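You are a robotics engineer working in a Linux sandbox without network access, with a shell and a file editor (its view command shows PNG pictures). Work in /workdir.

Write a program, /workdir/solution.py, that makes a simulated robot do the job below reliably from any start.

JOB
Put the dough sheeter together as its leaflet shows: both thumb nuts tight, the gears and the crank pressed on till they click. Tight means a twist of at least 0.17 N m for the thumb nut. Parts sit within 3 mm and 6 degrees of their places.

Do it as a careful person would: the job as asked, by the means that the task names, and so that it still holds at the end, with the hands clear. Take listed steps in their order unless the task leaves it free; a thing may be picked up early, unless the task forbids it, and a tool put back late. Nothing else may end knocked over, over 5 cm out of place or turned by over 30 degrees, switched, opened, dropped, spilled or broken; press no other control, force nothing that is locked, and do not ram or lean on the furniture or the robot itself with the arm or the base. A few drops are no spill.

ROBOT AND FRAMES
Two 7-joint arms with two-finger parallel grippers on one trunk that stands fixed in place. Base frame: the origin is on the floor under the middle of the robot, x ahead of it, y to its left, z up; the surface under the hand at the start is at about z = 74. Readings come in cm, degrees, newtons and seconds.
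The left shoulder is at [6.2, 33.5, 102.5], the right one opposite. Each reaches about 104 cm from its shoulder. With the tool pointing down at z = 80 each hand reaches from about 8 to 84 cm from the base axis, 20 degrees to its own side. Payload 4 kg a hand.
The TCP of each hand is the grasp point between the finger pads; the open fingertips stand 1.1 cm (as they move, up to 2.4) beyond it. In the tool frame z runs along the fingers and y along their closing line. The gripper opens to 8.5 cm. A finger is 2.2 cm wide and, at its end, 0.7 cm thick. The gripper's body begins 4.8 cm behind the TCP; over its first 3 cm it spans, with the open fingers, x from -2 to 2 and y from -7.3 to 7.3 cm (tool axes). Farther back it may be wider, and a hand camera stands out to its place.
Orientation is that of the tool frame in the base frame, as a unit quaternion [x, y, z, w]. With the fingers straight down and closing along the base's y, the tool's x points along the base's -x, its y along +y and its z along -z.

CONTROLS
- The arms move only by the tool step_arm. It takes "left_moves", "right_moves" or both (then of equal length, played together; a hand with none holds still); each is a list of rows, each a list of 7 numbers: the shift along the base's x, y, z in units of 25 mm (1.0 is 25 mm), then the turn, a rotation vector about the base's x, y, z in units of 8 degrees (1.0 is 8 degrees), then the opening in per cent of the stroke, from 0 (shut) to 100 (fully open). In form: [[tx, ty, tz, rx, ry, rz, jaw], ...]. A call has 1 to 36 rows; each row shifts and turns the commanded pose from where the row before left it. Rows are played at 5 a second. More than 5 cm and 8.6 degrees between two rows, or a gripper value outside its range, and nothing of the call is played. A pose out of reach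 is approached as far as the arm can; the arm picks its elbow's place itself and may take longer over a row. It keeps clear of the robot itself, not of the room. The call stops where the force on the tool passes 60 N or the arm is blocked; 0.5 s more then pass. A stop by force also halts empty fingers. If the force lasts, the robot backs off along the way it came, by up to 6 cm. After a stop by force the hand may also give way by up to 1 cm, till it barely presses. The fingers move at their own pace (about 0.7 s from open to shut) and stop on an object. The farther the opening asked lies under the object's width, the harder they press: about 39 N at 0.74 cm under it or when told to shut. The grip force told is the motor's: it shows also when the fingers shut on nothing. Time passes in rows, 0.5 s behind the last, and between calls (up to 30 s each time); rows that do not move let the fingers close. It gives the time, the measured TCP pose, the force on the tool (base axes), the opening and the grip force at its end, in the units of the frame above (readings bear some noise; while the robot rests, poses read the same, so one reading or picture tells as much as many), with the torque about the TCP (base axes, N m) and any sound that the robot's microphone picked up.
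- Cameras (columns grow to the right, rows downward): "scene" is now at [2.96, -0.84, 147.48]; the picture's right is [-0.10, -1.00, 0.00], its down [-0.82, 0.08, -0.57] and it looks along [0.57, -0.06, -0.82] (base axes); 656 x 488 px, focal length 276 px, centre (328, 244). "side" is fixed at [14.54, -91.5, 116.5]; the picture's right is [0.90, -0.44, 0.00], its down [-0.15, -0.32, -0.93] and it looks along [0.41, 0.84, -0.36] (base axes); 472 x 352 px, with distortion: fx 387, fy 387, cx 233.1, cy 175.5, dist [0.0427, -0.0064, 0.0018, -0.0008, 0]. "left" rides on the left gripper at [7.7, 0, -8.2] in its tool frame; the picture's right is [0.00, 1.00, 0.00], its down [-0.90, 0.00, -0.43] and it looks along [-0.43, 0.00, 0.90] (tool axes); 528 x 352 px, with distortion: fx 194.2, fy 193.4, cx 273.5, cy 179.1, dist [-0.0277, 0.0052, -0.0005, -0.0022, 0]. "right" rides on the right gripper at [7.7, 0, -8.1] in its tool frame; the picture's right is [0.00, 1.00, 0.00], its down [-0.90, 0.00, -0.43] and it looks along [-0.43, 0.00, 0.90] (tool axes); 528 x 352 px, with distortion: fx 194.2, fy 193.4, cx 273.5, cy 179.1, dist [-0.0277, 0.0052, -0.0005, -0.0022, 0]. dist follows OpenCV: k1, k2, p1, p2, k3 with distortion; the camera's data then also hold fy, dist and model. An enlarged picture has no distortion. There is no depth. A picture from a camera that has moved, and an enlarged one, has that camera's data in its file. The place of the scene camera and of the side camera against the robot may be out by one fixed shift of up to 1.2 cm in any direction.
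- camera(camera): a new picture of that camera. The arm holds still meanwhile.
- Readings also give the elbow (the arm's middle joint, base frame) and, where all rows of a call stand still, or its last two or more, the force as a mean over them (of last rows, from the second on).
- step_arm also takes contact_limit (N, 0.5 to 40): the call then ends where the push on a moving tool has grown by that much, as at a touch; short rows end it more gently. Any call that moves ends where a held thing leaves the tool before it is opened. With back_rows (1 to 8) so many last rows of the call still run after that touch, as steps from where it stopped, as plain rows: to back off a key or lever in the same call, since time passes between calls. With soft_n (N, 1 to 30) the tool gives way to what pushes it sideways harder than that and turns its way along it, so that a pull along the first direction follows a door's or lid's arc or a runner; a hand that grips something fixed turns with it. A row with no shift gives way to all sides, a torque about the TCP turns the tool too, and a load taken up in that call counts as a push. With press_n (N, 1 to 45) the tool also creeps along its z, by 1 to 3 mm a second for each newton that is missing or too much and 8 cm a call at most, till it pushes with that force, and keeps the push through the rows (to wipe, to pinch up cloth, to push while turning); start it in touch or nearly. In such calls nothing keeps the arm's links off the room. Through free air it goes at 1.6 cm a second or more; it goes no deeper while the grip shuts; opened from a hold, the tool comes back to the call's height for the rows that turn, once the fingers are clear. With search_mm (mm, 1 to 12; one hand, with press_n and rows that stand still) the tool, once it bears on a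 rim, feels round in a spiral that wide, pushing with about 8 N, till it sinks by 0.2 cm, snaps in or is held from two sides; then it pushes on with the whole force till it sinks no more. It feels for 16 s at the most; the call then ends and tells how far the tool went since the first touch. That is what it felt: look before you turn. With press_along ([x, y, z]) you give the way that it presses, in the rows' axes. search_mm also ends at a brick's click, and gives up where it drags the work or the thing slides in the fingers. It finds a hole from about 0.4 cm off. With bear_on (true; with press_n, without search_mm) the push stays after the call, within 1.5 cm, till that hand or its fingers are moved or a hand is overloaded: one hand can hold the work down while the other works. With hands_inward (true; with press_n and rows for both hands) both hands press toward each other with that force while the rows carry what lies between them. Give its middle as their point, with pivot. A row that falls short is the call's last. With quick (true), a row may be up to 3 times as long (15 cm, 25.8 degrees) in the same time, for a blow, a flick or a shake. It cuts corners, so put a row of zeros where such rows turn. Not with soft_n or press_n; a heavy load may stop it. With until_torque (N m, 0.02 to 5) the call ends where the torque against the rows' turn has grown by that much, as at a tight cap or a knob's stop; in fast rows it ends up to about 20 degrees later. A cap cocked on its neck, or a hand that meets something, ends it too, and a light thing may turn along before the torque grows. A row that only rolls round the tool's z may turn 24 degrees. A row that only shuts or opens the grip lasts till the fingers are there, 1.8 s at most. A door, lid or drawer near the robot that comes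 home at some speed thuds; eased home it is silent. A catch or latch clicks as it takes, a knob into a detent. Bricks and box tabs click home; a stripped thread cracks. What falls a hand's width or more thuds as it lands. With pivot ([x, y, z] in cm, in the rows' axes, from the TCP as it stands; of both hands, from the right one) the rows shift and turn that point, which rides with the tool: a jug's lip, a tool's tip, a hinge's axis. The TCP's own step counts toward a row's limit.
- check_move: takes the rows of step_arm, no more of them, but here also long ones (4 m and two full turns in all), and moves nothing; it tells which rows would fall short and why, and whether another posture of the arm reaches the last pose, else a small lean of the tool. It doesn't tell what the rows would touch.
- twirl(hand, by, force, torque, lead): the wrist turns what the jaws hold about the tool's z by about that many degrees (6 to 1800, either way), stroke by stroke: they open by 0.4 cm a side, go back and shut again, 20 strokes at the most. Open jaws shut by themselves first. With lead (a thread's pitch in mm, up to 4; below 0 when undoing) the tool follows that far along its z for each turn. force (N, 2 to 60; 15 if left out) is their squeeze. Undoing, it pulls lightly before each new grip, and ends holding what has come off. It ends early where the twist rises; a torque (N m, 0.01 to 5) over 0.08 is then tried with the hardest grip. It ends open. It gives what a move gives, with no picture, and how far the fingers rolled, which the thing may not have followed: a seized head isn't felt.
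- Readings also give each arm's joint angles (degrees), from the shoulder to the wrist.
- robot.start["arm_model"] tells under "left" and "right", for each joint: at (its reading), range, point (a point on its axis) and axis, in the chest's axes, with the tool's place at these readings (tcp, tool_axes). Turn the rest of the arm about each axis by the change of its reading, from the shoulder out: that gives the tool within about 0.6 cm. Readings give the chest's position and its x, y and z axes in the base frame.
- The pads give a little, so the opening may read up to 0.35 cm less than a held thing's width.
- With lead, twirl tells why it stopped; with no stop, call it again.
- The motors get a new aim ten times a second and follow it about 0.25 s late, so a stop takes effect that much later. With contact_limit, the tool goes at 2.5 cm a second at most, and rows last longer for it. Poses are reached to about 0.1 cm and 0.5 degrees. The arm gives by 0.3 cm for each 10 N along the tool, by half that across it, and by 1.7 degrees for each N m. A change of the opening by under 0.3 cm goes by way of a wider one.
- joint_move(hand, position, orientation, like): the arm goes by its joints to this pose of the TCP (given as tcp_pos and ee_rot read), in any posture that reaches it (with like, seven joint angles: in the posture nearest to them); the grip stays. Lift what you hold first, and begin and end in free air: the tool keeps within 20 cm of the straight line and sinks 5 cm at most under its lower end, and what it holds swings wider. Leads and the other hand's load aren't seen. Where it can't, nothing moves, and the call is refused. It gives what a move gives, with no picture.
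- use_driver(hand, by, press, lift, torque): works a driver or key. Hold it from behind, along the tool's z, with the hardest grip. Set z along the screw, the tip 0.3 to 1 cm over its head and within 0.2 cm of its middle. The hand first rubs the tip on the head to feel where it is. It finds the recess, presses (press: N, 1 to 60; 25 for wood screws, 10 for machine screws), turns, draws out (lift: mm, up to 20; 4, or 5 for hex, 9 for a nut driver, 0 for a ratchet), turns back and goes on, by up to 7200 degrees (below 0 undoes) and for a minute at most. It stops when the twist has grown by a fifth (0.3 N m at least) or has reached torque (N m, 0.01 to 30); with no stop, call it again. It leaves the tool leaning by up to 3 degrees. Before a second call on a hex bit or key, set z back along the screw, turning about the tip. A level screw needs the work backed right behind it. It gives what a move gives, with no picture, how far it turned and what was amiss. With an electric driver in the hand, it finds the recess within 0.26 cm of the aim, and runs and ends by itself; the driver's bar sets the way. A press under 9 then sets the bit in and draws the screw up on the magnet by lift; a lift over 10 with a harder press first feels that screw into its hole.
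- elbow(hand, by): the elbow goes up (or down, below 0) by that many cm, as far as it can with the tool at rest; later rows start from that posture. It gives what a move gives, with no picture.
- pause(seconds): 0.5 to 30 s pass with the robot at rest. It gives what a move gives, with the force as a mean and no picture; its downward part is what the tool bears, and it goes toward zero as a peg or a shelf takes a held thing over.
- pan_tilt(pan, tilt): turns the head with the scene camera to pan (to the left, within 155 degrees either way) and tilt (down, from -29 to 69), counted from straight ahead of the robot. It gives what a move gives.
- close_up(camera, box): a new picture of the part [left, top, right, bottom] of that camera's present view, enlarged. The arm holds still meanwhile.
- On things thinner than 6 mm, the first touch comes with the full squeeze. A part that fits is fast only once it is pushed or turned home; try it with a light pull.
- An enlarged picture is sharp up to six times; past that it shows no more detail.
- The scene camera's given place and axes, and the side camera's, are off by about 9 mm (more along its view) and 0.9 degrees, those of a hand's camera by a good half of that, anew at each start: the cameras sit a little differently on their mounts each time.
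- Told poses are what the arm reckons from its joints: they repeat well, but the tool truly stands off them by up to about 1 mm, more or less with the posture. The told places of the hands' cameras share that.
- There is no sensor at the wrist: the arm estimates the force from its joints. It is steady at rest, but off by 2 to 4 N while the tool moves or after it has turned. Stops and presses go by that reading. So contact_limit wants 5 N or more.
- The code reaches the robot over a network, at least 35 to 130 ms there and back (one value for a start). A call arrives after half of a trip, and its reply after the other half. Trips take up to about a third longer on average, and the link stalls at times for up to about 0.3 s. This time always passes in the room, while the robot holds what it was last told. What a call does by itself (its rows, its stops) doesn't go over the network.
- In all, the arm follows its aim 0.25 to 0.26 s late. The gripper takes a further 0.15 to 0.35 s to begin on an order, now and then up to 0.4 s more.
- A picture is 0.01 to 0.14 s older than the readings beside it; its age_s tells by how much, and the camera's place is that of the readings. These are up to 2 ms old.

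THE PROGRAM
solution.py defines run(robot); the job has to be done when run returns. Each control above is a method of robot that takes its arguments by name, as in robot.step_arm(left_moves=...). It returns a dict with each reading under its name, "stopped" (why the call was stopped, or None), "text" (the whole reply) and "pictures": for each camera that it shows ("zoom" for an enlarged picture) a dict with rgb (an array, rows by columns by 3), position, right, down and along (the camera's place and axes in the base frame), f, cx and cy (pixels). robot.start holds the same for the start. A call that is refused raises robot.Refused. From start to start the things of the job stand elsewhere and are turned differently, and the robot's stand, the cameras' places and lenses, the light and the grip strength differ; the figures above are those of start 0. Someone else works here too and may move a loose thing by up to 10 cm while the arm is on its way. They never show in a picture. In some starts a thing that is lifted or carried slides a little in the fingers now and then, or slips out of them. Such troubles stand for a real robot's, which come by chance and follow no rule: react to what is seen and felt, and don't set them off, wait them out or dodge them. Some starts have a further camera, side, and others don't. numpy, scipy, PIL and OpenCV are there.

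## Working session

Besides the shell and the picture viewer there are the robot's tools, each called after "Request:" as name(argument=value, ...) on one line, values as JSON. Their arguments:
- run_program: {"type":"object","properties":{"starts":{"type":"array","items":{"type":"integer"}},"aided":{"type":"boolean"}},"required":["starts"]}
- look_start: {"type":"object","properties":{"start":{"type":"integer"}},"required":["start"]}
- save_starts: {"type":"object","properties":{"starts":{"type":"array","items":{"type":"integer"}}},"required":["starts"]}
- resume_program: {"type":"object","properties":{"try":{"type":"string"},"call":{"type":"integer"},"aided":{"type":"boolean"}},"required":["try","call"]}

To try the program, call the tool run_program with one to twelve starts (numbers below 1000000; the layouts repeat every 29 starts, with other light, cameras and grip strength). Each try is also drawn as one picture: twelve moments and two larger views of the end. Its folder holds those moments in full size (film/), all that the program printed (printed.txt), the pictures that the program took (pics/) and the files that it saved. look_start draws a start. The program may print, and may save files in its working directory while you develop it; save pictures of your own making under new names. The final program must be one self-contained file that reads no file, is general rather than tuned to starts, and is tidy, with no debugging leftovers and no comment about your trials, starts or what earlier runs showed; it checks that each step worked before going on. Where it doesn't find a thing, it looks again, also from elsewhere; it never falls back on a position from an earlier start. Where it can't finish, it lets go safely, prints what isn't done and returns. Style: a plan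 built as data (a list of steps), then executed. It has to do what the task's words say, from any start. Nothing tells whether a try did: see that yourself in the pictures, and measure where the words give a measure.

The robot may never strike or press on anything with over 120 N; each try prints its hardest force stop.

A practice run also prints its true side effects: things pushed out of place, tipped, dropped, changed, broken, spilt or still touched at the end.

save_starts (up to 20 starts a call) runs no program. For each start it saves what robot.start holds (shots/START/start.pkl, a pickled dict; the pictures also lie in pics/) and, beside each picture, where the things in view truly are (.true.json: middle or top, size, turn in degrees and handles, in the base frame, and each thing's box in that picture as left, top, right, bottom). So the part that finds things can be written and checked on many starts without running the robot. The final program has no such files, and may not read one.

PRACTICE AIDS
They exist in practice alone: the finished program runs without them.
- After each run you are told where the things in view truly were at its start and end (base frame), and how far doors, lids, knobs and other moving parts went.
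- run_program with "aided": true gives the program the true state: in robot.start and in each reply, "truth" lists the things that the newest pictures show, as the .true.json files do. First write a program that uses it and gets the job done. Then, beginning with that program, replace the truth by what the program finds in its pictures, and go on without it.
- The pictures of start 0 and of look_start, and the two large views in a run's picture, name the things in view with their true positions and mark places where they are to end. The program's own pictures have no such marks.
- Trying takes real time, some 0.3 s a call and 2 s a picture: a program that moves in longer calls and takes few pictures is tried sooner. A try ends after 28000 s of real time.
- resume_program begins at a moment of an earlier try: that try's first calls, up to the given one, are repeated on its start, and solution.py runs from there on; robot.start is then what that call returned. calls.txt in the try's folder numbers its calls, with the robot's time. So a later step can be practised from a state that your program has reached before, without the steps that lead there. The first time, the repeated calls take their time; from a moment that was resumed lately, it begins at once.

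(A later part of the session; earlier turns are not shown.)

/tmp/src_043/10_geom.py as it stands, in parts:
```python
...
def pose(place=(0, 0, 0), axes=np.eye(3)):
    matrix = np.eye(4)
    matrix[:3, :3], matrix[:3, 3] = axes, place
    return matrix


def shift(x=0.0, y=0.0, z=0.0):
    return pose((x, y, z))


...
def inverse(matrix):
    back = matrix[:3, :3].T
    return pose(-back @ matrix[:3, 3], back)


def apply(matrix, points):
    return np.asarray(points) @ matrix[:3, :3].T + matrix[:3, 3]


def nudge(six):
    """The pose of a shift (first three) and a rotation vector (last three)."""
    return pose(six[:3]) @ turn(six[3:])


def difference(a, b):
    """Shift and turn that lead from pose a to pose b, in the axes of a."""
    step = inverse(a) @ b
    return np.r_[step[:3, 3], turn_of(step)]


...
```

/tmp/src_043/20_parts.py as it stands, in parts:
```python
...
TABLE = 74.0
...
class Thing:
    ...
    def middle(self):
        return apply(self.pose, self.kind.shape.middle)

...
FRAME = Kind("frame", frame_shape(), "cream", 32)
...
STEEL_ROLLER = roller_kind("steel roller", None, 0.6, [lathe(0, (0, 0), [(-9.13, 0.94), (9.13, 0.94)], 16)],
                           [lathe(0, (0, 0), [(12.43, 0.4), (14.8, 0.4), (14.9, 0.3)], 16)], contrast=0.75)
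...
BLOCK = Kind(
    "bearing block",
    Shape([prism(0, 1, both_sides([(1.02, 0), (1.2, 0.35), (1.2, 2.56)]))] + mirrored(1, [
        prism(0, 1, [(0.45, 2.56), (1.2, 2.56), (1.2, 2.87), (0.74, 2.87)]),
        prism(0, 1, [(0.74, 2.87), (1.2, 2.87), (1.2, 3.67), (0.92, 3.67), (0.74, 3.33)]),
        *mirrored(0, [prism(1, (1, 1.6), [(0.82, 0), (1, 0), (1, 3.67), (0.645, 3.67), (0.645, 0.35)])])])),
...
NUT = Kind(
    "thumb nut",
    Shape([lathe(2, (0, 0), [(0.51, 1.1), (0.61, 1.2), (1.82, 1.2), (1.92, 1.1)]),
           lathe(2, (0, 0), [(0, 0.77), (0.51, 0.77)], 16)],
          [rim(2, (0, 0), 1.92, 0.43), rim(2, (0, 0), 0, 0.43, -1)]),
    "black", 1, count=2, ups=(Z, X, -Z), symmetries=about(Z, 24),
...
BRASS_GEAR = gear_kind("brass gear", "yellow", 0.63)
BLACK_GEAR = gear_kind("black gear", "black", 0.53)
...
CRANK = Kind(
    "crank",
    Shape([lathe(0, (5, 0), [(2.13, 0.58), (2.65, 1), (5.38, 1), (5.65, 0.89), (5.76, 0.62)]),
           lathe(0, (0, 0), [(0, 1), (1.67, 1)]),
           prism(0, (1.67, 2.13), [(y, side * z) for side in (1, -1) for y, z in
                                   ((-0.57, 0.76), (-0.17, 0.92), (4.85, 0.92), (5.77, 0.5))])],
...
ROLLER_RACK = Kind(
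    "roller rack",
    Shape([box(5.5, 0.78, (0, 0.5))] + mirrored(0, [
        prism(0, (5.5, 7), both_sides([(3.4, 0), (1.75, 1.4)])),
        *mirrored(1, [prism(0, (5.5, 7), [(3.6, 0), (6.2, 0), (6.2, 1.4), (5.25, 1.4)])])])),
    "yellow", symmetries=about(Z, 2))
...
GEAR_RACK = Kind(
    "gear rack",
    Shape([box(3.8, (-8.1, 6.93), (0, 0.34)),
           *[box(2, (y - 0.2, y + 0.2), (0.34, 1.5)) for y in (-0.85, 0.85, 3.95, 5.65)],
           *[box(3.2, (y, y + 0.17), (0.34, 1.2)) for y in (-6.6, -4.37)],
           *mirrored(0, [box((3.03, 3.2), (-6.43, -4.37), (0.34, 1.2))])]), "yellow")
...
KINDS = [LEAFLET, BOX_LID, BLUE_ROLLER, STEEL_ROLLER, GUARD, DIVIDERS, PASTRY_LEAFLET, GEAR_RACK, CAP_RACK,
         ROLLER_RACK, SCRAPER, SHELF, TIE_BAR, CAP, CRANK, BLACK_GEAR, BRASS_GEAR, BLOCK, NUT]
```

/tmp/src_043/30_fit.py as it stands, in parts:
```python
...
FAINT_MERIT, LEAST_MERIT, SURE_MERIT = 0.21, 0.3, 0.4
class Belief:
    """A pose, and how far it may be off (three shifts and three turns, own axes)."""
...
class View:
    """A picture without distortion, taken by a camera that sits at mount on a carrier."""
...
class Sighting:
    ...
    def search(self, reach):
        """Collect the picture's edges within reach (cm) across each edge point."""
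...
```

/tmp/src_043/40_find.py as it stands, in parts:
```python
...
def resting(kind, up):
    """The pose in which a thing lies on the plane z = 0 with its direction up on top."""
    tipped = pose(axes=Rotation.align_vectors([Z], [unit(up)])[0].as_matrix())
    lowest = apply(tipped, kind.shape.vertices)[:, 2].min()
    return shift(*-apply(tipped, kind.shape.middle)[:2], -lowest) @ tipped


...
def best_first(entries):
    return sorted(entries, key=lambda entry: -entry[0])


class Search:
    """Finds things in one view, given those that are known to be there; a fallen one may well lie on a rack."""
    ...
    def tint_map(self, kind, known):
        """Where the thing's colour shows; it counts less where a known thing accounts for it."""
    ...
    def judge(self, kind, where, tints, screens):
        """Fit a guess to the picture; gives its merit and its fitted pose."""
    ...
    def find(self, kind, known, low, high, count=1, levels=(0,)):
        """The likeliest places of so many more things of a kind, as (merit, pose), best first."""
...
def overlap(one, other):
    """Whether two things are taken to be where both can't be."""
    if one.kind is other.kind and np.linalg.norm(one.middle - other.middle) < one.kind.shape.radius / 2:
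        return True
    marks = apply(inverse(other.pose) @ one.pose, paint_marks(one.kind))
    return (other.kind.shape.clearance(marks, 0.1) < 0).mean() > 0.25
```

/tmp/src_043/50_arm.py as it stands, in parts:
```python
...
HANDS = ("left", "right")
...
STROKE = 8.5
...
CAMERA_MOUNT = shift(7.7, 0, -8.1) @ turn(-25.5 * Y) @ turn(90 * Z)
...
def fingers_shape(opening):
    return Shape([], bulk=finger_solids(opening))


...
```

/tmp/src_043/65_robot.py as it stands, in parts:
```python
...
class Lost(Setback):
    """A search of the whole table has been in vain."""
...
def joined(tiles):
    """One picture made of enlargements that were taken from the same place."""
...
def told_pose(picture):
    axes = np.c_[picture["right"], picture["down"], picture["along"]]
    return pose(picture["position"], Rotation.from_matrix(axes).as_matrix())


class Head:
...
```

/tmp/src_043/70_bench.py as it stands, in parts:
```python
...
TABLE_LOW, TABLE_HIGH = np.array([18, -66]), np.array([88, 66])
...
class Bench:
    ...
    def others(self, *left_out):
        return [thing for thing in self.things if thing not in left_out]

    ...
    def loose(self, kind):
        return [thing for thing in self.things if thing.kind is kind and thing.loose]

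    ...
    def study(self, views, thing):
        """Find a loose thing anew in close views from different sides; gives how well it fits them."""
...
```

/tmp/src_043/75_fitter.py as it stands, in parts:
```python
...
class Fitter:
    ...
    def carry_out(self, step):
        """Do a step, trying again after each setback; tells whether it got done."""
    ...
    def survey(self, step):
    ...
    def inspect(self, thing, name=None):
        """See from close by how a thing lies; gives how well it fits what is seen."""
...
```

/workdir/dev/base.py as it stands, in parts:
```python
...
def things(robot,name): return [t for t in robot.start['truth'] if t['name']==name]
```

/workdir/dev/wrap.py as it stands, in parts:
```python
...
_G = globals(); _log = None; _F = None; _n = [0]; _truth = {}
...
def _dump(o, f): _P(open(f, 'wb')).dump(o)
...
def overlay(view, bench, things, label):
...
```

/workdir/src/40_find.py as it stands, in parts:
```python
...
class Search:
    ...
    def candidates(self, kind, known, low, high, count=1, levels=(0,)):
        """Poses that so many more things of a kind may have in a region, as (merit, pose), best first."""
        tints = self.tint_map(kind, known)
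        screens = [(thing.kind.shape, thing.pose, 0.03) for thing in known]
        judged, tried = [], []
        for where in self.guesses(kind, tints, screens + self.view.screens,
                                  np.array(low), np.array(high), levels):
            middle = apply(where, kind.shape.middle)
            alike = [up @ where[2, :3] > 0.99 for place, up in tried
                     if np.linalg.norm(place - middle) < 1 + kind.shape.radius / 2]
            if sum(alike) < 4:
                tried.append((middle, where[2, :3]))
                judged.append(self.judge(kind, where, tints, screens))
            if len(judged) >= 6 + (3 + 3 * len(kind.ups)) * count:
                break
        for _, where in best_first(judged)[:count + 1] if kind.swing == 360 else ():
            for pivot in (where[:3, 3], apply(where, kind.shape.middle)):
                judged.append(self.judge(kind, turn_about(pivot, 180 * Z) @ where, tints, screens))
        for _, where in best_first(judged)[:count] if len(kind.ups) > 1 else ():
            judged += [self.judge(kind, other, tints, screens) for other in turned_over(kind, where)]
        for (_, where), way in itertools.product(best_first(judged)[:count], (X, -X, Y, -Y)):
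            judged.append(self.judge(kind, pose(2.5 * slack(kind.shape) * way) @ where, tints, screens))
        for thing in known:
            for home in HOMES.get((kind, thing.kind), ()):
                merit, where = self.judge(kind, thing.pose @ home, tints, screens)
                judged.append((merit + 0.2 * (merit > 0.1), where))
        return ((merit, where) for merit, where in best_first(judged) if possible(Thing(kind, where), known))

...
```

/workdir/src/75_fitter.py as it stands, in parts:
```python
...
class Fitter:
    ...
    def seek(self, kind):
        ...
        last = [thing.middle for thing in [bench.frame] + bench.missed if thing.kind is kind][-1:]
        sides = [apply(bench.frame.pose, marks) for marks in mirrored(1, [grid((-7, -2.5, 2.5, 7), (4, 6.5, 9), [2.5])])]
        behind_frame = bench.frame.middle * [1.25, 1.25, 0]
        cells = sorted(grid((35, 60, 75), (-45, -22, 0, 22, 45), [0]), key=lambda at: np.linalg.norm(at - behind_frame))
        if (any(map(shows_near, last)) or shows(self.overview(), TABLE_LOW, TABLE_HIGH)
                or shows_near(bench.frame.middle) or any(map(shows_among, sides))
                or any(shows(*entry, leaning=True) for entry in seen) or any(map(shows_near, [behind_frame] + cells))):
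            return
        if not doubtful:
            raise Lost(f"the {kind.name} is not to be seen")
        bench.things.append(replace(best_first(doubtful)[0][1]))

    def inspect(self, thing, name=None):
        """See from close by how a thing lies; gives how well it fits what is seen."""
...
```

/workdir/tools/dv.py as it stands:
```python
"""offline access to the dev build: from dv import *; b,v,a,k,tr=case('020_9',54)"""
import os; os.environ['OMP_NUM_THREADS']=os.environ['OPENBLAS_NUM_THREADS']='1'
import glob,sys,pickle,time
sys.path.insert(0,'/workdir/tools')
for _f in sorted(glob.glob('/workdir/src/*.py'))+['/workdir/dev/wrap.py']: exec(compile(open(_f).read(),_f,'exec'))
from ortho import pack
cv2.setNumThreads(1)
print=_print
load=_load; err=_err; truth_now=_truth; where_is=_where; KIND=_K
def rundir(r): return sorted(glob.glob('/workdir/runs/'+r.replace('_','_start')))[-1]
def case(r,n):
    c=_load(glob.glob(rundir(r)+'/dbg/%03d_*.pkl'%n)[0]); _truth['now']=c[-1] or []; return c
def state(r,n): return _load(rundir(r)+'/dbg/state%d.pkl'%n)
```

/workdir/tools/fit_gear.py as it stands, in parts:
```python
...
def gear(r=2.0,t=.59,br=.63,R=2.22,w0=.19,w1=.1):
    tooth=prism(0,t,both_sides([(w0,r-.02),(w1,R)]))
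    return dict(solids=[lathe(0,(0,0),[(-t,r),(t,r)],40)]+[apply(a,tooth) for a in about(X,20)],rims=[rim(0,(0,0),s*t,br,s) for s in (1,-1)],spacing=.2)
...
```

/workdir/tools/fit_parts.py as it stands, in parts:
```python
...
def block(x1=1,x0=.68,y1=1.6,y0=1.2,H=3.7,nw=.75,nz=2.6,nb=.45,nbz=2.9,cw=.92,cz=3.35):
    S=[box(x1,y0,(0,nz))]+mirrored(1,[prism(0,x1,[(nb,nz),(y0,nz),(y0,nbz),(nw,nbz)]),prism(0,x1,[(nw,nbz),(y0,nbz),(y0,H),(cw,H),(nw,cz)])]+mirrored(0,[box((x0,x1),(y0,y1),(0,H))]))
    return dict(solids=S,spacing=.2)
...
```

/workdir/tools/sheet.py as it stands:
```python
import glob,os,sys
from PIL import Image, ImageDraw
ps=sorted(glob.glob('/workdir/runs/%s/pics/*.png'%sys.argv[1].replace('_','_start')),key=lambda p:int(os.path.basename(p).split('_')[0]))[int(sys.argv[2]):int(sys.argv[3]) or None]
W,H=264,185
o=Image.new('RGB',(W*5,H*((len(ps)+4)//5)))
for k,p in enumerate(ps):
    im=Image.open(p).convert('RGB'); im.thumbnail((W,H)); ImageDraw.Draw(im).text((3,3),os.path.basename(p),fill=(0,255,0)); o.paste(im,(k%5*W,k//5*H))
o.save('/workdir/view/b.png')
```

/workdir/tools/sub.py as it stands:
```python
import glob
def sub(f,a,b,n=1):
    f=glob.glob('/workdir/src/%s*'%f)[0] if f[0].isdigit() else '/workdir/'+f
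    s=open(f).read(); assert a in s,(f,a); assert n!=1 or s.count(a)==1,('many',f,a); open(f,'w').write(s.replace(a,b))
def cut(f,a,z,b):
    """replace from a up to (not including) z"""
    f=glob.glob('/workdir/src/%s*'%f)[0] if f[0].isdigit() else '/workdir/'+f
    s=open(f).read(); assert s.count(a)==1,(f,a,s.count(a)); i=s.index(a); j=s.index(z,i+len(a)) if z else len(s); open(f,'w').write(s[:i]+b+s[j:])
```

```bash
cd /workdir && sed -n '/def look(self, points, /,/def viewpoint/p' src/65_robot.py | head -30; cat > tools/resurvey2.py <<'EOF'
"""replay survey and the first seek on a try's own pictures"""
import sys; sys.path.insert(0,'/workdir/tools')
from dv import *
import dv, json
def groups(r):
    ps=sorted(glob.glob(rundir(r)+'/pics/*zoom.png'),key=lambda p:int(os.path.basename(p).split('_')[0]))
    out=[];last=None
    for p in ps:
        n=int(os.path.basename(p).split('_')[0]); d=json.load(open(p[:-4]+'.json')); d['rgb']=cv2.imread(p)[:,:,::-1].copy(); d['n']=n
        if out and (n!=last+1 or abs(d['f']-out[-1]['f'])>5): yield joined(out); out=[]
        out.append(d); last=n
    yield joined(out)
class Stop(Exception): pass
class H:
    def __init__(s): s.mount=Belief(CAMERA_MOUNT,MS); s.tool=s.rest=np.eye(4)
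src=open('/workdir/src/65_robot.py').read()
import re
MS=eval(re.search(r'Belief\(CAMERA_MOUNT, (\(.*?\))\)',src).group(1))
def make(r):
    F=Fitter.__new__(Fitter); F.head=Head(None); F.hands={n:H() for n in HANDS}; g=groups(r); F.g=g
    def overview():
        p=next(g); print('overview',p['n'],p['position']); return View(p,Belief(told_pose(p)),F.head.mount)
    def view_of(point,radius,names=None,*a,**k):
        p=next(g); h=F.hands[names[0]]; h.tool=told_pose(p)@inverse(CAMERA_MOUNT)
        v=View(p,Belief(h.tool),h.mount); v.screens=[(fingers_shape(STROKE),h.tool,0.3)]; return v
    F.overview,F.view_of=overview,view_of
    return F
if __name__=='__main__':
    F=make(sys.argv[1])
    f=Search.find
    def f2(s,kind,*a,**k):
        r=f(s,kind,*a,**k); print(kind.name,[(round(float(m),2),apply(w,kind.shape.middle)) for m,w in r]); F.last=s; return r
    Search.find=f2
    F.survey(None)
    print('head',difference(np.eye(4),F.head.mount.pose),where_is(F.bench.frame),[difference(CAMERA_MOUNT,h.mount.pose) for h in F.hands.values()])
    im=overlay(F.last.view,F.bench,F.bench.things,'')[0]; cv2.imwrite('/workdir/view/a.png',cv2.resize(im,None,fx=.55,fy=.55,interpolation=cv2.INTER_AREA))
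    dv._dump((F.bench,F.last.view),'/tmp/resurvey.pkl')
EOF
python3 tools/resurvey2.py 045_116; python3 tools/sheet.py 045_116 44 84; sed -n 50,110p runs/045_start116/calls.txt | tr '\n' ';'
```

```text
    def look(self, points, focal=190):
        picture = self.link.picture(self.name, apply(inverse(self.tool @ self.mount.pose), points), focal)
        tool = pose(self.tool[:3, 3], (told_pose(picture) @ inverse(CAMERA_MOUNT))[:3, :3])
        view = View(picture, Belief(tool), self.mount)
        view.screens = [(fingers_shape(round(self.width, 1)), tool, 0.04)]
        return view

    def viewpoint(self, target, things, handicap):
50 102.9 s close_up;51 103.0 s close_up;52 103.1 s close_up;53 103.1 s close_up;54 103.2 s close_up;55 113.5 s joint_move;56 113.5 s close_up;57 113.6 s close_up;58 113.6 s close_up;59 113.7 s close_up;60 120.0 s joint_move;61 120.0 s close_up;62 120.1 s close_up;63 125.5 s joint_move;64 125.5 s close_up;65 125.6 s close_up;66 134.5 s joint_move;67 134.5 s close_up;68 134.6 s close_up;69 138.4 s joint_move;70 138.5 s close_up;71 138.5 s close_up;72 145.3 s joint_move;73 145.4 s close_up;74 145.4 s close_up;75 153.0 s joint_move;76 156.0 s joint_move;77 156.0 s close_up;78 175.6 s joint_move;79 175.6 s close_up;80 175.7 s close_up;81 175.7 s close_up;82 175.8 s close_up;83 180.8 s joint_move;84 180.8 s close_up;85 180.9 s close_up;86 180.9 s close_up;87 181.0 s close_up;88 185.0 s joint_move;89 185.1 s close_up;90 185.1 s close_up;91 185.2 s close_up;92 185.2 s close_up;93 189.5 s joint_move;94 189.5 s close_up;95 189.6 s close_up;96 189.6 s close_up;97 189.7 s close_up;98 195.0 s joint_move;99 195.0 s close_up;100 195.1 s close_up;101 195.2 s close_up;102 195.2 s close_up;103 200.2 s joint_move;104 200.2 s close_up;105 200.3 s close_up;106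 200.3 s close_up;107 200.4 s close_up;108 203.8 s joint_move;109 203.9 s close_up;110 203.9 s close_up;Traceback (most recent call last):
  File "/workdir/tools/resurvey2.py", line 18, in <module>
    MS=eval(re.search(r'Belief\(CAMERA_MOUNT, (\(.*?\))\)',src).group(1))
            ^^^^^^^^^^^^^^^^^^^^^^^^^^^^^^^^^^^^^^^^^^^^^^^^^^^^^^^^^
AttributeError: 'NoneType' object has no attribute 'group'
```

View /workdir/view/b.png

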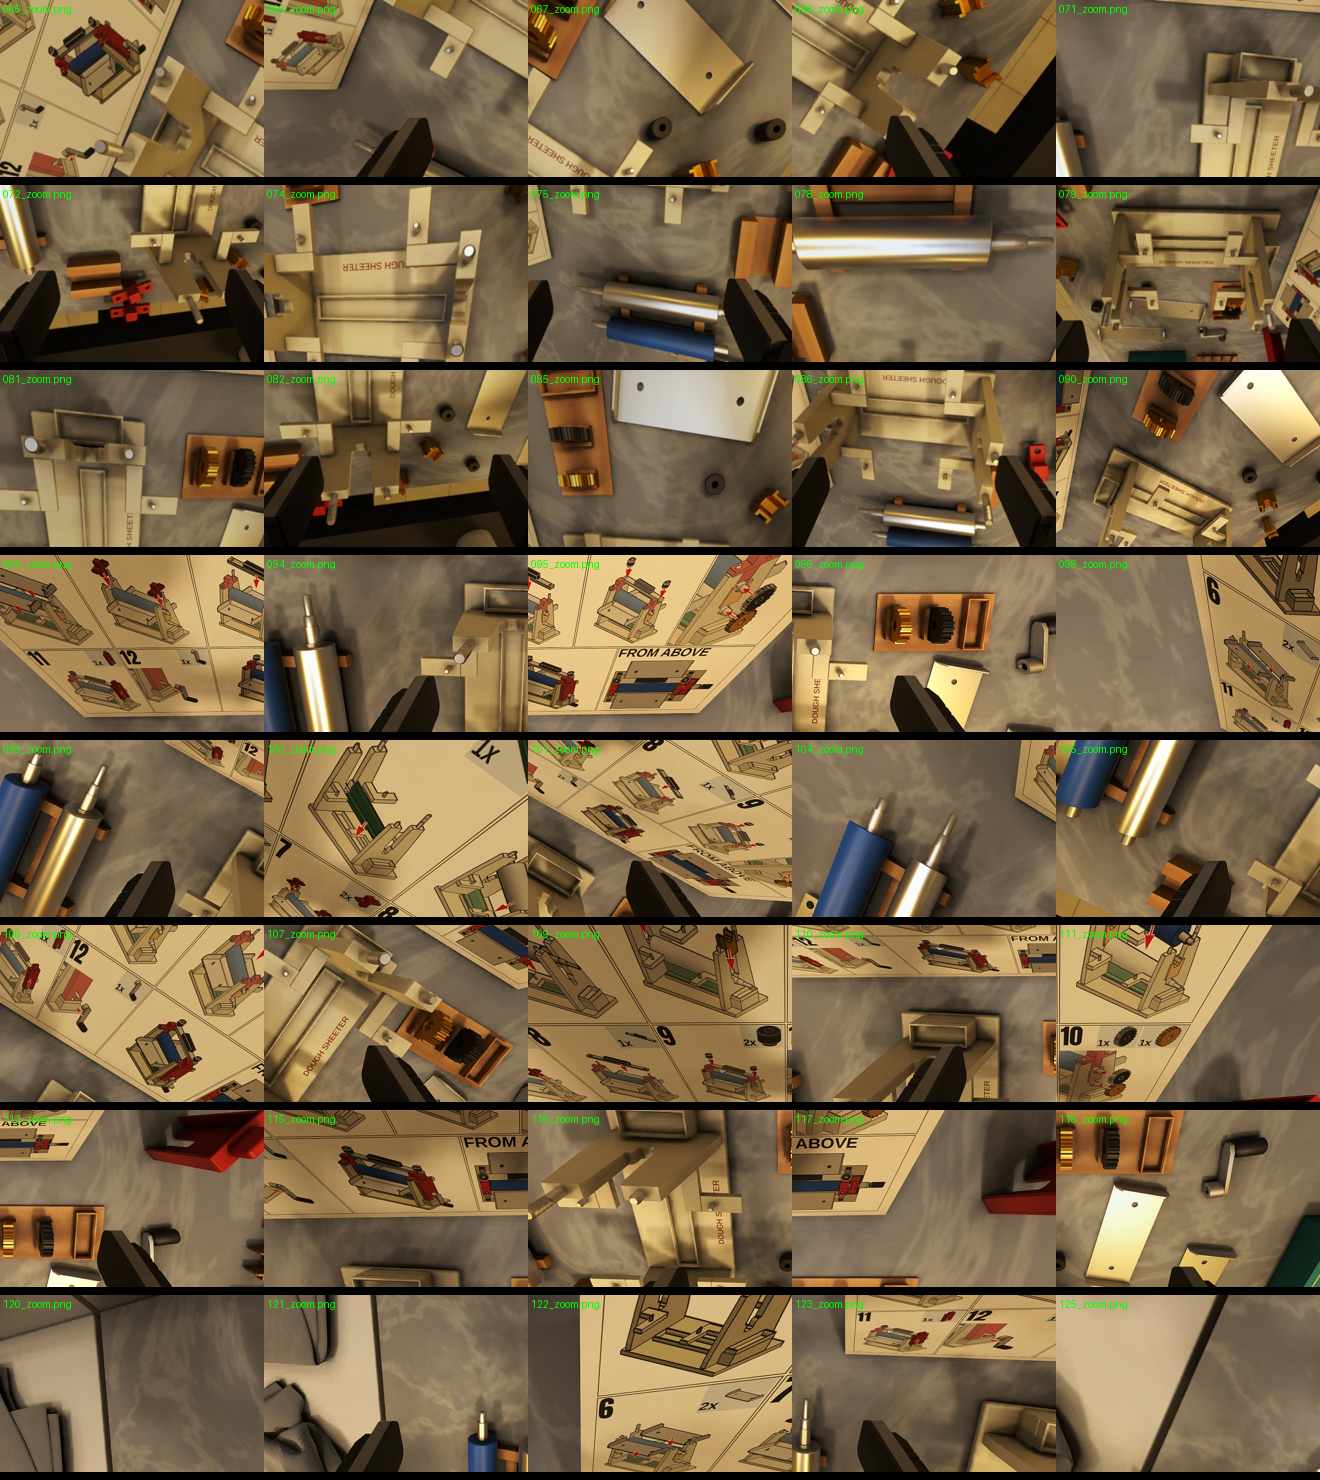

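```bash
cd /workdir && grep -n "mount = \|mount, .*Belief\|Belief(CAMERA" src/65_robot.py; python3 - <<'EOF'
s=open('/workdir/tools/resurvey2.py').read()
import re
s=re.sub(r"MS=eval.*\n","MS=eval(re.search(r'Belief\\\\(CAMERA_MOUNT, (.*)\\\\)',src).group(1))\n",s)
s=s.replace("h.tool,0.3)]","h.tool,0.04)]")
open('/workdir/tools/resurvey2.py','w').write(s)
EOF
grep -n "MS=" tools/resurvey2.py; timeout 300 python3 tools/resurvey2.py 045_116
```

```text
84:        self.link, self.mount = link, Belief(np.eye(4), (0.9, 0.9, 1.3, 0.5, 0.5, 0.5))
107:        self.mount = Belief(CAMERA_MOUNT, (0.5,) * 6)
18:MS=eval(re.search(r'Belief\(CAMERA_MOUNT, (.*)\)',src).group(1))
overview 20 [2.3, 0.01, 146.78]
leaflet [(0.73, array([ 79.61, -10.  ,  87.75]))]
frame [(0.51, array([54.6 , -8.48, 83.11]))]
frame [(0.19, array([54.19, -8.42, 82.79]))]Traceback (most recent call last):
  File "/workdir/tools/resurvey2.py", line 34, in <module>
    F.survey(None)
    ~~~~~~~~^^^^^^
  File "/workdir/src/75_fitter.py", line 142, in survey
    self.calibrate(name)
    ~~~~~~~~~~~~~~^^^^^^
  File "/workdir/dev/wrap.py", line 110, in outer
    r = inner(self, *a, **k); return r
  File "/workdir/src/75_fitter.py", line 119, in calibrate
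    raise Setback("the hand's camera does not show the frame")
dv.Setback: the hand's camera does not show the frame
```

```bash
cd /workdir && sed -i "s/ or abs(d\['f'\]-out\[-1\]\['f'\])>5//" tools/resurvey2.py && timeout 300 python3 tools/resurvey2.py 045_116
```

```text
overview 20 [2.3, 0.01, 146.78]
leaflet [(0.73, array([ 79.61, -10.  ,  87.75]))]
frame [(0.51, array([54.6 , -8.48, 83.11]))]
frame [(0.54, array([54.21, -8.44, 82.82]))]
frame [(0.47, array([51.81, -8.39, 82.88]))]
frame [(0.47, array([53.75, -8.54, 82.9 ]))]
frame [(0.46, array([54.43, -8.33, 82.84]))]
frame [(0.48, array([54.44, -8.27, 82.97]))]
frame [(0.48, array([53.82, -8.  , 82.74]))]
leaflet [(0.66, array([ 81.37, -10.01,  86.16]))]
box lid [(0.47, array([ 44.05, -65.56,  77.14]))]
blue roller [(0.5, array([51.57, 22.72, 76.03]))]
steel roller [(0.8, array([52.53, 15.55, 76.51]))]
gear guard [(0.66, array([ 74.86, -42.68,  79.94]))]
divider rack [(0.52, array([ 61.82, -65.32,  74.27]))]
pastry leaflet [(0.39, array([ 77.66, -94.84,  86.27]))]
gear rack [(0.44, array([ 61.57, -27.79,  74.98]))]
cap rack [(0.53, array([36.91,  6.  , 75.11]))]
roller rack [(0.78, array([50.58, 19.12, 74.47]))]
scraper [(0.63, array([41.87, 37.38, 75.73]))]
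feed shelf [(0.53, array([ 38.1 , -42.93,  74.94])), (0.51, array([ 48.16, -30.94,  74.72]))]
tie bar [(0.64, array([37.85, 27.5 , 75.47]))]
bearing cap [(0.64, array([29.22,  0.21, 76.15])), (0.44, array([33.93, -0.22, 76.05]))]
crank [(0.47, array([ 59.  , -42.63,  74.91]))]
black gear [(0.71, array([ 61.72, -27.22,  76.74]))]
brass gear [(0.48, array([ 61.64, -22.43,  76.76]))]
bearing block [(0.59, array([ 38.05, -19.36,  75.77])), (0.58, array([ 31.41, -14.02,  75.87]))]
thumb nut [(0.75, array([ 32.82, -28.16,  74.92])), (0.74, array([ 44.51, -21.71,  74.84]))]
pastry leaflet [(0.39, array([ 77.66, -94.84,  86.27]))]
head [ 1.04 -0.03 -0.34 -0.47 -0.78 -0.79] [54.08 -8.23 82.95] yaw -2.0 up [0. 0. 1.] low 0.00 [array([ 0.14,  0.16, -0.03, -0.23,  0.32,  0.11]), array([-0.32, -0.15, -0.02, -0.73,  0.26, -0.05])]
```

```bash
cd /workdir && cat > tools/jit.py <<'EOF'
import sys; sys.path.insert(0,'/workdir/tools')
from dv import *
bench,view=load('/tmp/resurvey.pkl'); good=list(bench.things); m0=view.mount.pose.copy()
rng=np.random.default_rng(int(sys.argv[1])); search=Search(view)
for i in range(int(sys.argv[2])):
    view.mount.pose=m0@nudge(rng.normal(0,(.1,.1,.15,.04,.04,.1)))
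    redo=(GEAR_RACK,BLACK_GEAR,BRASS_GEAR,BLOCK,CRANK,NUT); known=[t for t in good if t.kind not in redo]; out=[]
    for kind in (GEAR_RACK,CRANK,BLACK_GEAR,BRASS_GEAR):
        r=search.find(kind,known,TABLE_LOW,TABLE_HIGH,1); out.append('%s %.2f %s'%(kind.name,r[0][0],apply(r[0][1],kind.shape.middle)[:2].round()))
        if r[0][0]>SURE_MERIT: known.append(Thing(kind,r[0][1]))
    r=search.find(BRASS_GEAR,[t for t in known if t.kind not in (GEAR_RACK,BRASS_GEAR)],TABLE_LOW,TABLE_HIGH,1)
    print(*out,'| without rack %.2f %s'%(r[0][0],apply(r[0][1],BRASS_GEAR.shape.middle).round()),sep='; ',flush=True)
EOF
(timeout 200 python3 tools/jit.py 1 8 > /tmp/j1.txt &) ; timeout 200 python3 tools/jit.py 2 8; sleep 3; cat /tmp/j1.txt
```

```text
gear rack 0.44 [ 62. -28.]; crank 0.47 [ 59. -43.]; black gear 0.71 [ 62. -27.]; brass gear 0.50 [ 62. -23.]; | without rack 0.48 [ 62. -23.  76.]
gear rack 0.44 [ 62. -28.]; crank 0.47 [ 59. -43.]; black gear 0.70 [ 62. -27.]; brass gear 0.51 [ 62. -23.]; | without rack 0.48 [ 62. -23.  76.]
gear rack 0.44 [ 62. -28.]; crank 0.48 [ 59. -43.]; black gear 0.71 [ 62. -27.]; brass gear 0.50 [ 62. -22.]; | without rack 0.47 [ 62. -23.  76.]
gear rack 0.45 [ 62. -28.]; crank 0.47 [ 59. -43.]; black gear 0.71 [ 62. -27.]; brass gear 0.48 [ 62. -23.]; | without rack 0.48 [ 62. -23.  76.]
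gear rack 0.44 [ 62. -28.]; crank 0.46 [ 59. -42.]; black gear 0.72 [ 62. -27.]; brass gear 0.48 [ 62. -22.]; | without rack 0.48 [ 62. -22.  76.]
gear rack 0.44 [ 62. -28.]; crank 0.47 [ 59. -43.]; black gear 0.70 [ 62. -27.]; brass gear 0.51 [ 62. -23.]; | without rack 0.48 [ 62. -23.  76.]
gear rack 0.44 [ 61. -28.]; crank 0.48 [ 59. -43.]; black gear 0.71 [ 62. -27.]; brass gear 0.50 [ 62. -23.]; | without rack 0.48 [ 62. -23.  76.]
gear rack 0.44 [ 62. -28.]; crank 0.48 [ 59. -43.]; black gear 0.72 [ 62. -27.]; brass gear 0.51 [ 62. -22.]; | without rack 0.48 [ 62. -23.  76.]
gear rack 0.44 [ 62. -28.]; crank 0.47 [ 59. -43.]; black gear 0.72 [ 62. -27.]; brass gear 0.50 [ 62. -23.]; | without rack 0.48 [ 62. -23.  76.]
gear rack 0.44 [ 62. -28.]; crank 0.47 [ 59. -43.]; black gear 0.70 [ 62. -27.]; brass gear 0.48 [ 62. -22.]; | without rack 0.48 [ 62. -23.  76.]
gear rack 0.44 [ 62. -28.]; crank 0.48 [ 59. -43.]; black gear 0.71 [ 62. -27.]; brass gear 0.50 [ 62. -22.]; | without rack 0.48 [ 62. -23.  76.]
gear rack 0.44 [ 62. -28.]; crank 0.48 [ 59. -43.]; black gear 0.71 [ 62. -27.]; brass gear 0.48 [ 62. -22.]; | without rack 0.47 [ 62. -23.  76.]
gear rack 0.44 [ 62. -28.]; crank 0.48 [ 59. -42.]; black gear 0.71 [ 62. -27.]; brass gear 0.50 [ 62. -22.]; | without rack 0.48 [ 62. -22.  76.]
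gear rack 0.44 [ 62. -28.]; crank 0.48 [ 59. -43.]; black gear 0.71 [ 62. -28.]; brass gear 0.49 [ 32. -14.]; | without rack 0.49 [ 32. -14.  76.]
gear rack 0.44 [ 62. -28.]; crank 0.48 [ 59. -43.]; black gear 0.71 [ 62. -27.]; brass gear 0.50 [ 32. -13.]; | without rack 0.50 [ 32. -13.  76.]
gear rack 0.44 [ 62. -28.]; crank 0.48 [ 59. -43.]; black gear 0.71 [ 62. -27.]; brass gear 0.50 [ 62. -22.]; | without rack 0.48 [ 62. -23.  76.]
```

```bash
cd /workdir && sed -n '/^class Thing/,/^def /p' src/*.py | head -30; grep -n -B1 "^class Thing" src/*.py; cat > tools/alike.py <<'EOF'
import sys; sys.path.insert(0,'/workdir/tools')
from dv import *
import random, collections
fs=sorted(glob.glob('/workdir/runs/%s_start*/dbg/*_study.pkl'%sys.argv[1])); random.Random(0).shuffle(fs); n=collections.Counter(); t0=time.time()
for f in fs:
    if time.time()-t0>200: break
    b,views,a,k,tr=load(f); other=a[0]
    kinds=[k for k in KINDS if k.grips and k is not other.kind and k.colour==other.kind.colour]
    if not kinds or n[other.kind]>=(4 if other.kind.colour=='yellow' else 2) or b.missed: continue
    n[other.kind]+=1; own=b.study(views,other); rest=b.others(other); out=[]
    for kind in kinds:
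        thing=Thing(kind,shift(*other.middle[:2],TABLE)@resting(kind,kind.ups[0])); b.things=rest+[thing]
        out.append('%s %.2f %d'%(kind.name,b.study(views,thing),overlap(thing,other)))
    print(other.kind.name,'%.2f'%own,'|',*out,'|',f[14:].replace('/dbg','')[:-10],flush=True)
EOF
(timeout 280 python3 tools/alike.py 041 > /tmp/a1.txt 2>&1 &) ; timeout 280 python3 tools/alike.py 042 > /tmp/a2.txt 2>&1; sleep 10; sort /tmp/a1.txt /tmp/a2.txt
```

```text
class Thing:
    kind: Kind
    pose: np.ndarray
    seat: np.ndarray = None     # its pose in the frame, once it is fitted
    way: np.ndarray = None      # the way to draw it out, if it sticks short of its seat
    studied: bool = False       # it has just been seen from close by

    @property
    def middle(self):
        return apply(self.pose, self.kind.shape.middle)

    @property
    def loose(self):
        """Whether it is a part that still has to be fitted."""
        return bool(self.kind.grips) and self.seat is None


def about(axis, count):
src/20_parts.py-41-@dataclass(eq=False)
src/20_parts.py:42:class Thing:
bearing block 0.49 | brass gear 0.15 1 | 042_start86/030
bearing block 0.50 | brass gear 0.06 1 | 042_start87/012
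bearing block 0.53 | brass gear 0.06 1 | 041_start74/028
bearing block 0.53 | brass gear 0.08 1 | 041_start69/026
bearing block 0.57 | brass gear 0.04 1 | 042_start77/025
bearing block 0.58 | brass gear 0.04 1 | 042_start80/025
bearing block 0.62 | brass gear 0.06 1 | 041_start75/009
bearing block 0.62 | brass gear 0.12 1 | 041_start74/036
bearing cap 0.52 | gear guard 0.05 0 | 042_start80/065
bearing cap 0.55 | gear guard 0.02 0 | 042_start79/073
bearing cap 0.63 | gear guard 0.02 0 | 041_start74/068
bearing cap 0.67 | gear guard 0.02 0 | 041_start75/073
black gear 0.37 | tie bar 0.02 1 crank 0.03 0 thumb nut 0.03 1 | 042_start77/117
black gear 0.54 | tie bar 0.01 1 crank 0.03 0 thumb nut 0.04 1 | 041_start75/125
black gear 0.59 | tie bar 0.01 1 crank 0.03 0 thumb nut 0.03 1 | 041_start69/118
black gear 0.64 | tie bar 0.01 1 crank 0.02 0 thumb nut 0.05 1 | 042_start80/117
brass gear 0.48 | bearing block 0.07 1 | 042_start96/109
brass gear 0.52 | bearing block 0.08 1 | 041_start70/109
brass gear 0.57 | bearing block 0.06 1 | 042_start77/109
brass gear 0.57 | bearing block 0.06 1 | 042_start79/109
brass gear 0.60 | bearing block 0.06 1 | 042_start80/109
brass gear 0.62 | bearing block 0.07 1 | 041_start75/117
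brass gear 0.64 | bearing block 0.05 1 | 041_start69/110
brass gear 0.64 | bearing block 0.07 1 | 041_start73/109
crank 0.50 | tie bar 0.05 1 black gear 0.07 0 thumb nut 0.01 0 | 041_start70/133
crank 0.52 | tie bar 0.03 1 black gear 0.05 0 thumb nut 0.04 0 | 042_start96/133
crank 0.54 | tie bar 0.02 0 black gear 0.03 0 thumb nut 0.23 1 | 042_start79/136
crank 0.56 | tie bar 0.02 1 black gear 0.05 0 thumb nut 0.05 0 | 041_start69/137
feed shelf 0.45 | steel roller 0.02 0 | 041_start69/058
feed shelf 0.50 | steel roller 0.03 0 | 041_start72/051
feed shelf 0.52 | steel roller 0.04 0 | 042_start96/049
feed shelf 0.64 | steel roller 0.01 0 | 042_start77/049
gear guard 0.46 | bearing cap 0.03 0 | 042_start86/009
gear guard 0.46 | bearing cap 0.06 0 | 041_start76/114
gear guard 0.49 | bearing cap 0.07 0 | 042_start77/125
gear guard 0.51 | bearing cap 0.05 0 | 041_start76/134
steel roller 0.52 | feed shelf 0.03 0 | 041_start72/019
steel roller 0.53 | feed shelf 0.03 0 | 042_start78/018
steel roller 0.56 | feed shelf 0.03 0 | 041_start73/017
steel roller 0.61 | feed shelf 0.04 0 | 042_start77/017
thumb nut 0.66 | tie bar 0.01 0 crank 0.03 0 black gear 0.05 1 | 041_start76/103
thumb nut 0.67 | tie bar 0.02 0 crank 0.02 0 black gear 0.05 1 | 042_start96/089
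thumb nut 0.72 | tie bar 0.02 0 crank 0.02 0 black gear 0.04 1 | 041_start75/107
thumb nut 0.76 | tie bar 0.02 0 crank 0.03 0 black gear 0.08 1 | 042_start96/099
tie bar 0.63 | crank 0.01 0 black gear 0.04 1 thumb nut 0.42 1 | 042_start80/081
tie bar 0.65 | crank 0.02 0 black gear 0.04 1 thumb nut 0.35 1 | 042_start79/081
tie bar 0.69 | crank 0.02 0 black gear 0.10 1 thumb nut 0.36 1 | 041_start74/084
tie bar 0.69 | crank 0.09 1 black gear 0.13 1 thumb nut 0.38 1 | 041_start69/082
```

```bash
cd /workdir && cat > /tmp/e26.py <<'EOF'
import sys; sys.path.insert(0,'/workdir/tools')
from sub import *
sub('40','''                merit, where = self.judge(kind, thing.pose @ home, tints, screens)
''','''                tints = self.tint_map(kind, [other for other in known if other is not thing])
                merit, where = self.judge(kind, thing.pose @ home, tints, screens)
''')
sub('75','''            return
        if not doubtful:
            raise Lost(f"the {kind.name} is not to be seen")
        bench.things.append(replace(best_first(doubtful)[0][1]))
''','''            return
        self.verify_lookalikes(kind)
        if not doubtful:
            raise Lost(f"the {kind.name} is not to be seen")
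        bench.things.append(replace(best_first(doubtful)[0][1]))

    def verify_lookalikes(self, kind):
        """A part that is nowhere to be seen may have been taken, from afar, for another of its colour."""
        for thing in self.bench.others(self.hand.held):
            if thing.loose and not thing.studied and thing.kind is not kind and thing.kind.colour == kind.colour:
                self.inspect(thing)
''')
EOF
python3 /tmp/e26.py && timeout 200 python3 tools/jit.py 2 8 & 
cd /workdir && sleep 2 && cat > tools/allsurvey.py <<'EOF'
import sys; sys.path.insert(0,'/workdir/tools')
from dv import *
for f in sorted(glob.glob('/workdir/runs/%s_start*/dbg/001_add_found.pkl'%sys.argv[1])):
    r=f.split('/')[3].replace('_start','_'); _,view,_,_,tr=case(r,1); F=state(r,1); old=F.bench
    view.mount=F.head.mount; search=Search(view); redo=(STEEL_ROLLER,GEAR_RACK,ROLLER_RACK,BLACK_GEAR,BRASS_GEAR,BLOCK); out=[]
    for kind in redo:
        known=[t for t in old.things if t.kind is FRAME or KINDS.index(t.kind)<KINDS.index(kind)]
        for m,w in search.find(kind,known,TABLE_LOW,TABLE_HIGH,kind.count):
            d=min([np.linalg.norm(t.middle-Thing(kind,w).middle) for t in old.things if t.kind is kind],default=99)
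            out.append('%s %.2f%s'%(kind.name[:8],m,' OFF %.1f'%d if d>0.6 else ''))
    print(r,*out,sep='; ',flush=True)
EOF
timeout 250 python3 tools/allsurvey.py '04[12]'; wait; sed -n '150,175p' dev/wrap.py
```

```text
gear rack 0.44 [ 62. -28.]; crank 0.47 [ 59. -43.]; black gear 0.71 [ 62. -27.]; brass gear 0.72 [ 62. -23.]; | without rack 0.48 [ 62. -23.  76.]
041_69; steel ro 0.78; gear rac 0.47; roller r 0.74; black ge 0.72; brass ge 0.76; bearing  0.58; bearing  0.52
gear rack 0.44 [ 62. -28.]; crank 0.47 [ 59. -43.]; black gear 0.70 [ 62. -27.]; brass gear 0.71 [ 62. -23.]; | without rack 0.48 [ 62. -23.  76.]
gear rack 0.44 [ 62. -28.]; crank 0.48 [ 59. -43.]; black gear 0.71 [ 62. -27.]; brass gear 0.72 [ 62. -22.]; | without rack 0.47 [ 62. -23.  76.]
041_70; steel ro 0.69; gear rac 0.48; roller r 0.76; black ge 0.83; brass ge 0.82; bearing  0.59; bearing  0.59
gear rack 0.45 [ 62. -28.]; crank 0.47 [ 59. -43.]; black gear 0.71 [ 62. -27.]; brass gear 0.70 [ 62. -23.]; | without rack 0.48 [ 62. -23.  76.]
041_71; steel ro 0.83; gear rac 0.48; roller r 0.80; black ge 0.79; brass ge 0.84; bearing  0.59; bearing  0.59
gear rack 0.44 [ 62. -28.]; crank 0.46 [ 59. -42.]; black gear 0.72 [ 62. -27.]; brass gear 0.71 [ 62. -22.]; | without rack 0.48 [ 62. -22.  76.]
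gear rack 0.44 [ 62. -28.]; crank 0.47 [ 59. -43.]; black gear 0.70 [ 62. -27.]; brass gear 0.71 [ 62. -23.]; | without rack 0.48 [ 62. -23.  76.]
041_72; steel ro 0.78; gear rac 0.50; roller r 0.66; black ge 0.75; brass ge 0.80; bearing  0.60; bearing  0.50
gear rack 0.44 [ 61. -28.]; crank 0.48 [ 59. -43.]; black gear 0.71 [ 62. -27.]; brass gear 0.72 [ 62. -23.]; | without rack 0.48 [ 62. -23.  76.]
041_73; steel ro 0.83; gear rac 0.50; roller r 0.81; black ge 0.79; brass ge 0.80; bearing  0.64; bearing  0.60
gear rack 0.44 [ 62. -28.]; crank 0.48 [ 59. -43.]; black gear 0.72 [ 62. -27.]; brass gear 0.72 [ 62. -22.]; | without rack 0.48 [ 62. -23.  76.]
041_74; steel ro 0.84; gear rac 0.43; roller r 0.82; black ge 0.82; brass ge 0.31 OFF 99.0; bearing  0.65; bearing  0.62
041_75; steel ro 0.78; gear rac 0.46; roller r 0.72; black ge 0.72; brass ge 0.76; bearing  0.63; bearing  0.52
041_76; steel ro 0.80; gear rac 0.54; roller r 0.69; black ge 0.73; brass ge 0.77; bearing  0.62; bearing  0.49
042_77; steel ro 0.77; gear rac 0.46; roller r 0.75; black ge 0.79; brass ge 0.77; bearing  0.59; bearing  0.59
042_78; steel ro 0.86; gear rac 0.49; roller r 0.76; black ge 0.75; brass ge 0.80; bearing  0.60; bearing  0.59
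042_79; steel ro 0.84; gear rac 0.51; roller r 0.70; black ge 0.87; brass ge 0.89; bearing  0.65; bearing  0.63
042_80; steel ro 0.79; gear rac 0.50; roller r 0.70; black ge 0.77; brass ge 0.85; bearing  0.56; bearing  0.49
042_86; steel ro 0.75; gear rac 0.47; roller r 0.78; black ge 0.74; brass ge 0.76; bearing  0.56; bearing  0.52
042_87; steel ro 0.79; gear rac 0.49; roller r 0.82; black ge 0.78; brass ge 0.76; bearing  0.65; bearing  0.36
042_95; steel ro 0.77; gear rac 0.48; roller r 0.79; black ge 0.80; brass ge 0.81; bearing  0.61; bearing  0.30 OFF 34.2
042_96; steel ro 0.72; gear rac 0.45; roller r 0.77; black ge 0.77; brass ge 0.73; bearing  0.57; bearing  0.53
    ok = True
    try:
        for i, step in list(enumerate(PLAN))[first:_G.get('LAST', 99) + 1]:
            _dump(_F, 'dbg/state%d.pkl' % i); log('STEP %d call %d real %.0f cpu %.0f: %s' % (i, getattr(_F.link, 'count', 0), time.time() - t0, time.process_time() - c0, step.text))
            if i in _G.get('DROP', ()) and step.action is Fitter.fit:
                _drop.update(step=step, rng=np.random.default_rng([i, int(1000 * abs(_F.bench.ground[3][0]))]))
                if _drop['rng'].uniform() > _G.get('CHANCE', 1): _drop['step'] = None
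            ok = _F.carry_out(step)
            if not ok: break
        _dump(_F, 'dbg/state%d.pkl' % (i + 1)); log('END call %d' % _F.link.count)
        if i == len(PLAN) - 1 or not ok: _F.stand_down()
    except Exception:
        ok = False; print(traceback.format_exc()[-900:])
    print('ALL DONE' if ok else 'FAILED', 'step', i, 'sim %.0f real %.0f cpu %.0f' % (_F.link.readings['time'], time.time() - t0, time.process_time() - c0))
```

```bash
cd /workdir && grep -c verify_lookalikes src/75_fitter.py && python3 - <<'EOF'
p='/workdir/dev/wrap.py'; s=open(p).read()
if 'CONFUSE' not in s:
    s=s.replace("            ok = _F.carry_out(step)\n","""            if i == 1 and _G.get('CONFUSE'):
                b = _F.bench; block = b.loose(BLOCK)[-1]; gear = b.loose(BRASS_GEAR)[0]
                b.things.remove(block); gear.pose = pose((block.middle - gear.middle) * [1, 1, 0]) @ gear.pose
            ok = _F.carry_out(step)
""")
    open(p,'w').write(s)
EOF
python3 tools/build.py LAST=1 CONFUSE=1
```

```text
2
2727 lines
```

Request:
run_program(starts=[116], aided=true)

```text
start 116: the program ran to its end; ended at 1966 s after 873 calls; force stops 0; side effects: sheeter bearing0 on the floor; picture: runs/047_start116/film.png
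truly, at the start (base frame, cm): sheeter frame middle [54.0, -8.3, 82.9], turned -2.0 degrees; roller scraper middle [42.0, 37.3, 75.8], turned 27.0 degrees; steel roller middle [52.5, 15.5, 76.5], turned -90.0 degrees; blue roller middle [51.3, 22.5, 76.5], turned -90.0 degrees; bearing block middle [31.3, -13.9, 75.8], turned -113.0 degrees; bearing cap middle [33.7, 0.0, 76.4], turned -170.0 degrees; feed shelf middle [47.8, -30.8, 75.0], turned -10.0 degrees; bearing block middle [37.9, -19.3, 75.8], turned 143.0 degrees; bearing cap middle [29.2, 0.3, 76.2], turned 1.0 degrees; feed shelf middle [37.8, -42.8, 75.0], turned -7.0 degrees; tie bar middle [38.1, 27.7, 75.1], turned -3.0 degrees; gear guard middle [74.3, -42.7, 80.2], turned -133.0 degrees; thumb nut middle [44.3, -21.6, 74.9], turned 162.0 degrees; thumb nut middle [32.6, -28.0, 74.9], turned 17.0 degrees; brass gear middle [61.6, -22.6, 76.5], turned -180.0 degrees; black gear middle [61.6, -27.4, 76.5], turned -180.0 degrees
truly, at the end (base frame, cm): sheeter frame middle [54.0, -8.3, 82.9], turned -2.0 degrees; roller scraper middle [42.0, 37.3, 75.8], turned 27.0 degrees; steel roller middle [52.5, 15.5, 76.5], turned -90.0 degrees; blue roller middle [51.3, 22.5, 76.5], turned -90.0 degrees; bearing block middle [45.2, -9.8, 1.6], turned -73.0 degrees; bearing cap middle [47.9, 7.8, 76.2], turned 180.0 degrees; feed shelf middle [47.8, -30.8, 75.0], turned -10.0 degrees; bearing block middle [37.9, -19.3, 75.8], turned 143.0 degrees; bearing cap middle [29.2, 0.3, 76.2], turned 1.0 degrees; feed shelf middle [37.8, -42.8, 75.0], turned -7.0 degrees; tie bar middle [38.1, 27.7, 75.1], turned -3.0 degrees; gear guard middle [74.3, -42.7, 80.2], turned -133.0 degrees; thumb nut middle [44.3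, -21.6, 74.9], turned 162.0 degrees; thumb nut middle [32.6, -28.0, 74.9], turned 17.0 degrees; brass gear middle [61.6, -22.6, 76.5], turned -180.0 degrees; black gear middle [61.6, -27.4, 76.5], turned -180.0 degrees
FAILED step 1 sim 1966 real 2400 cpu 1128
```

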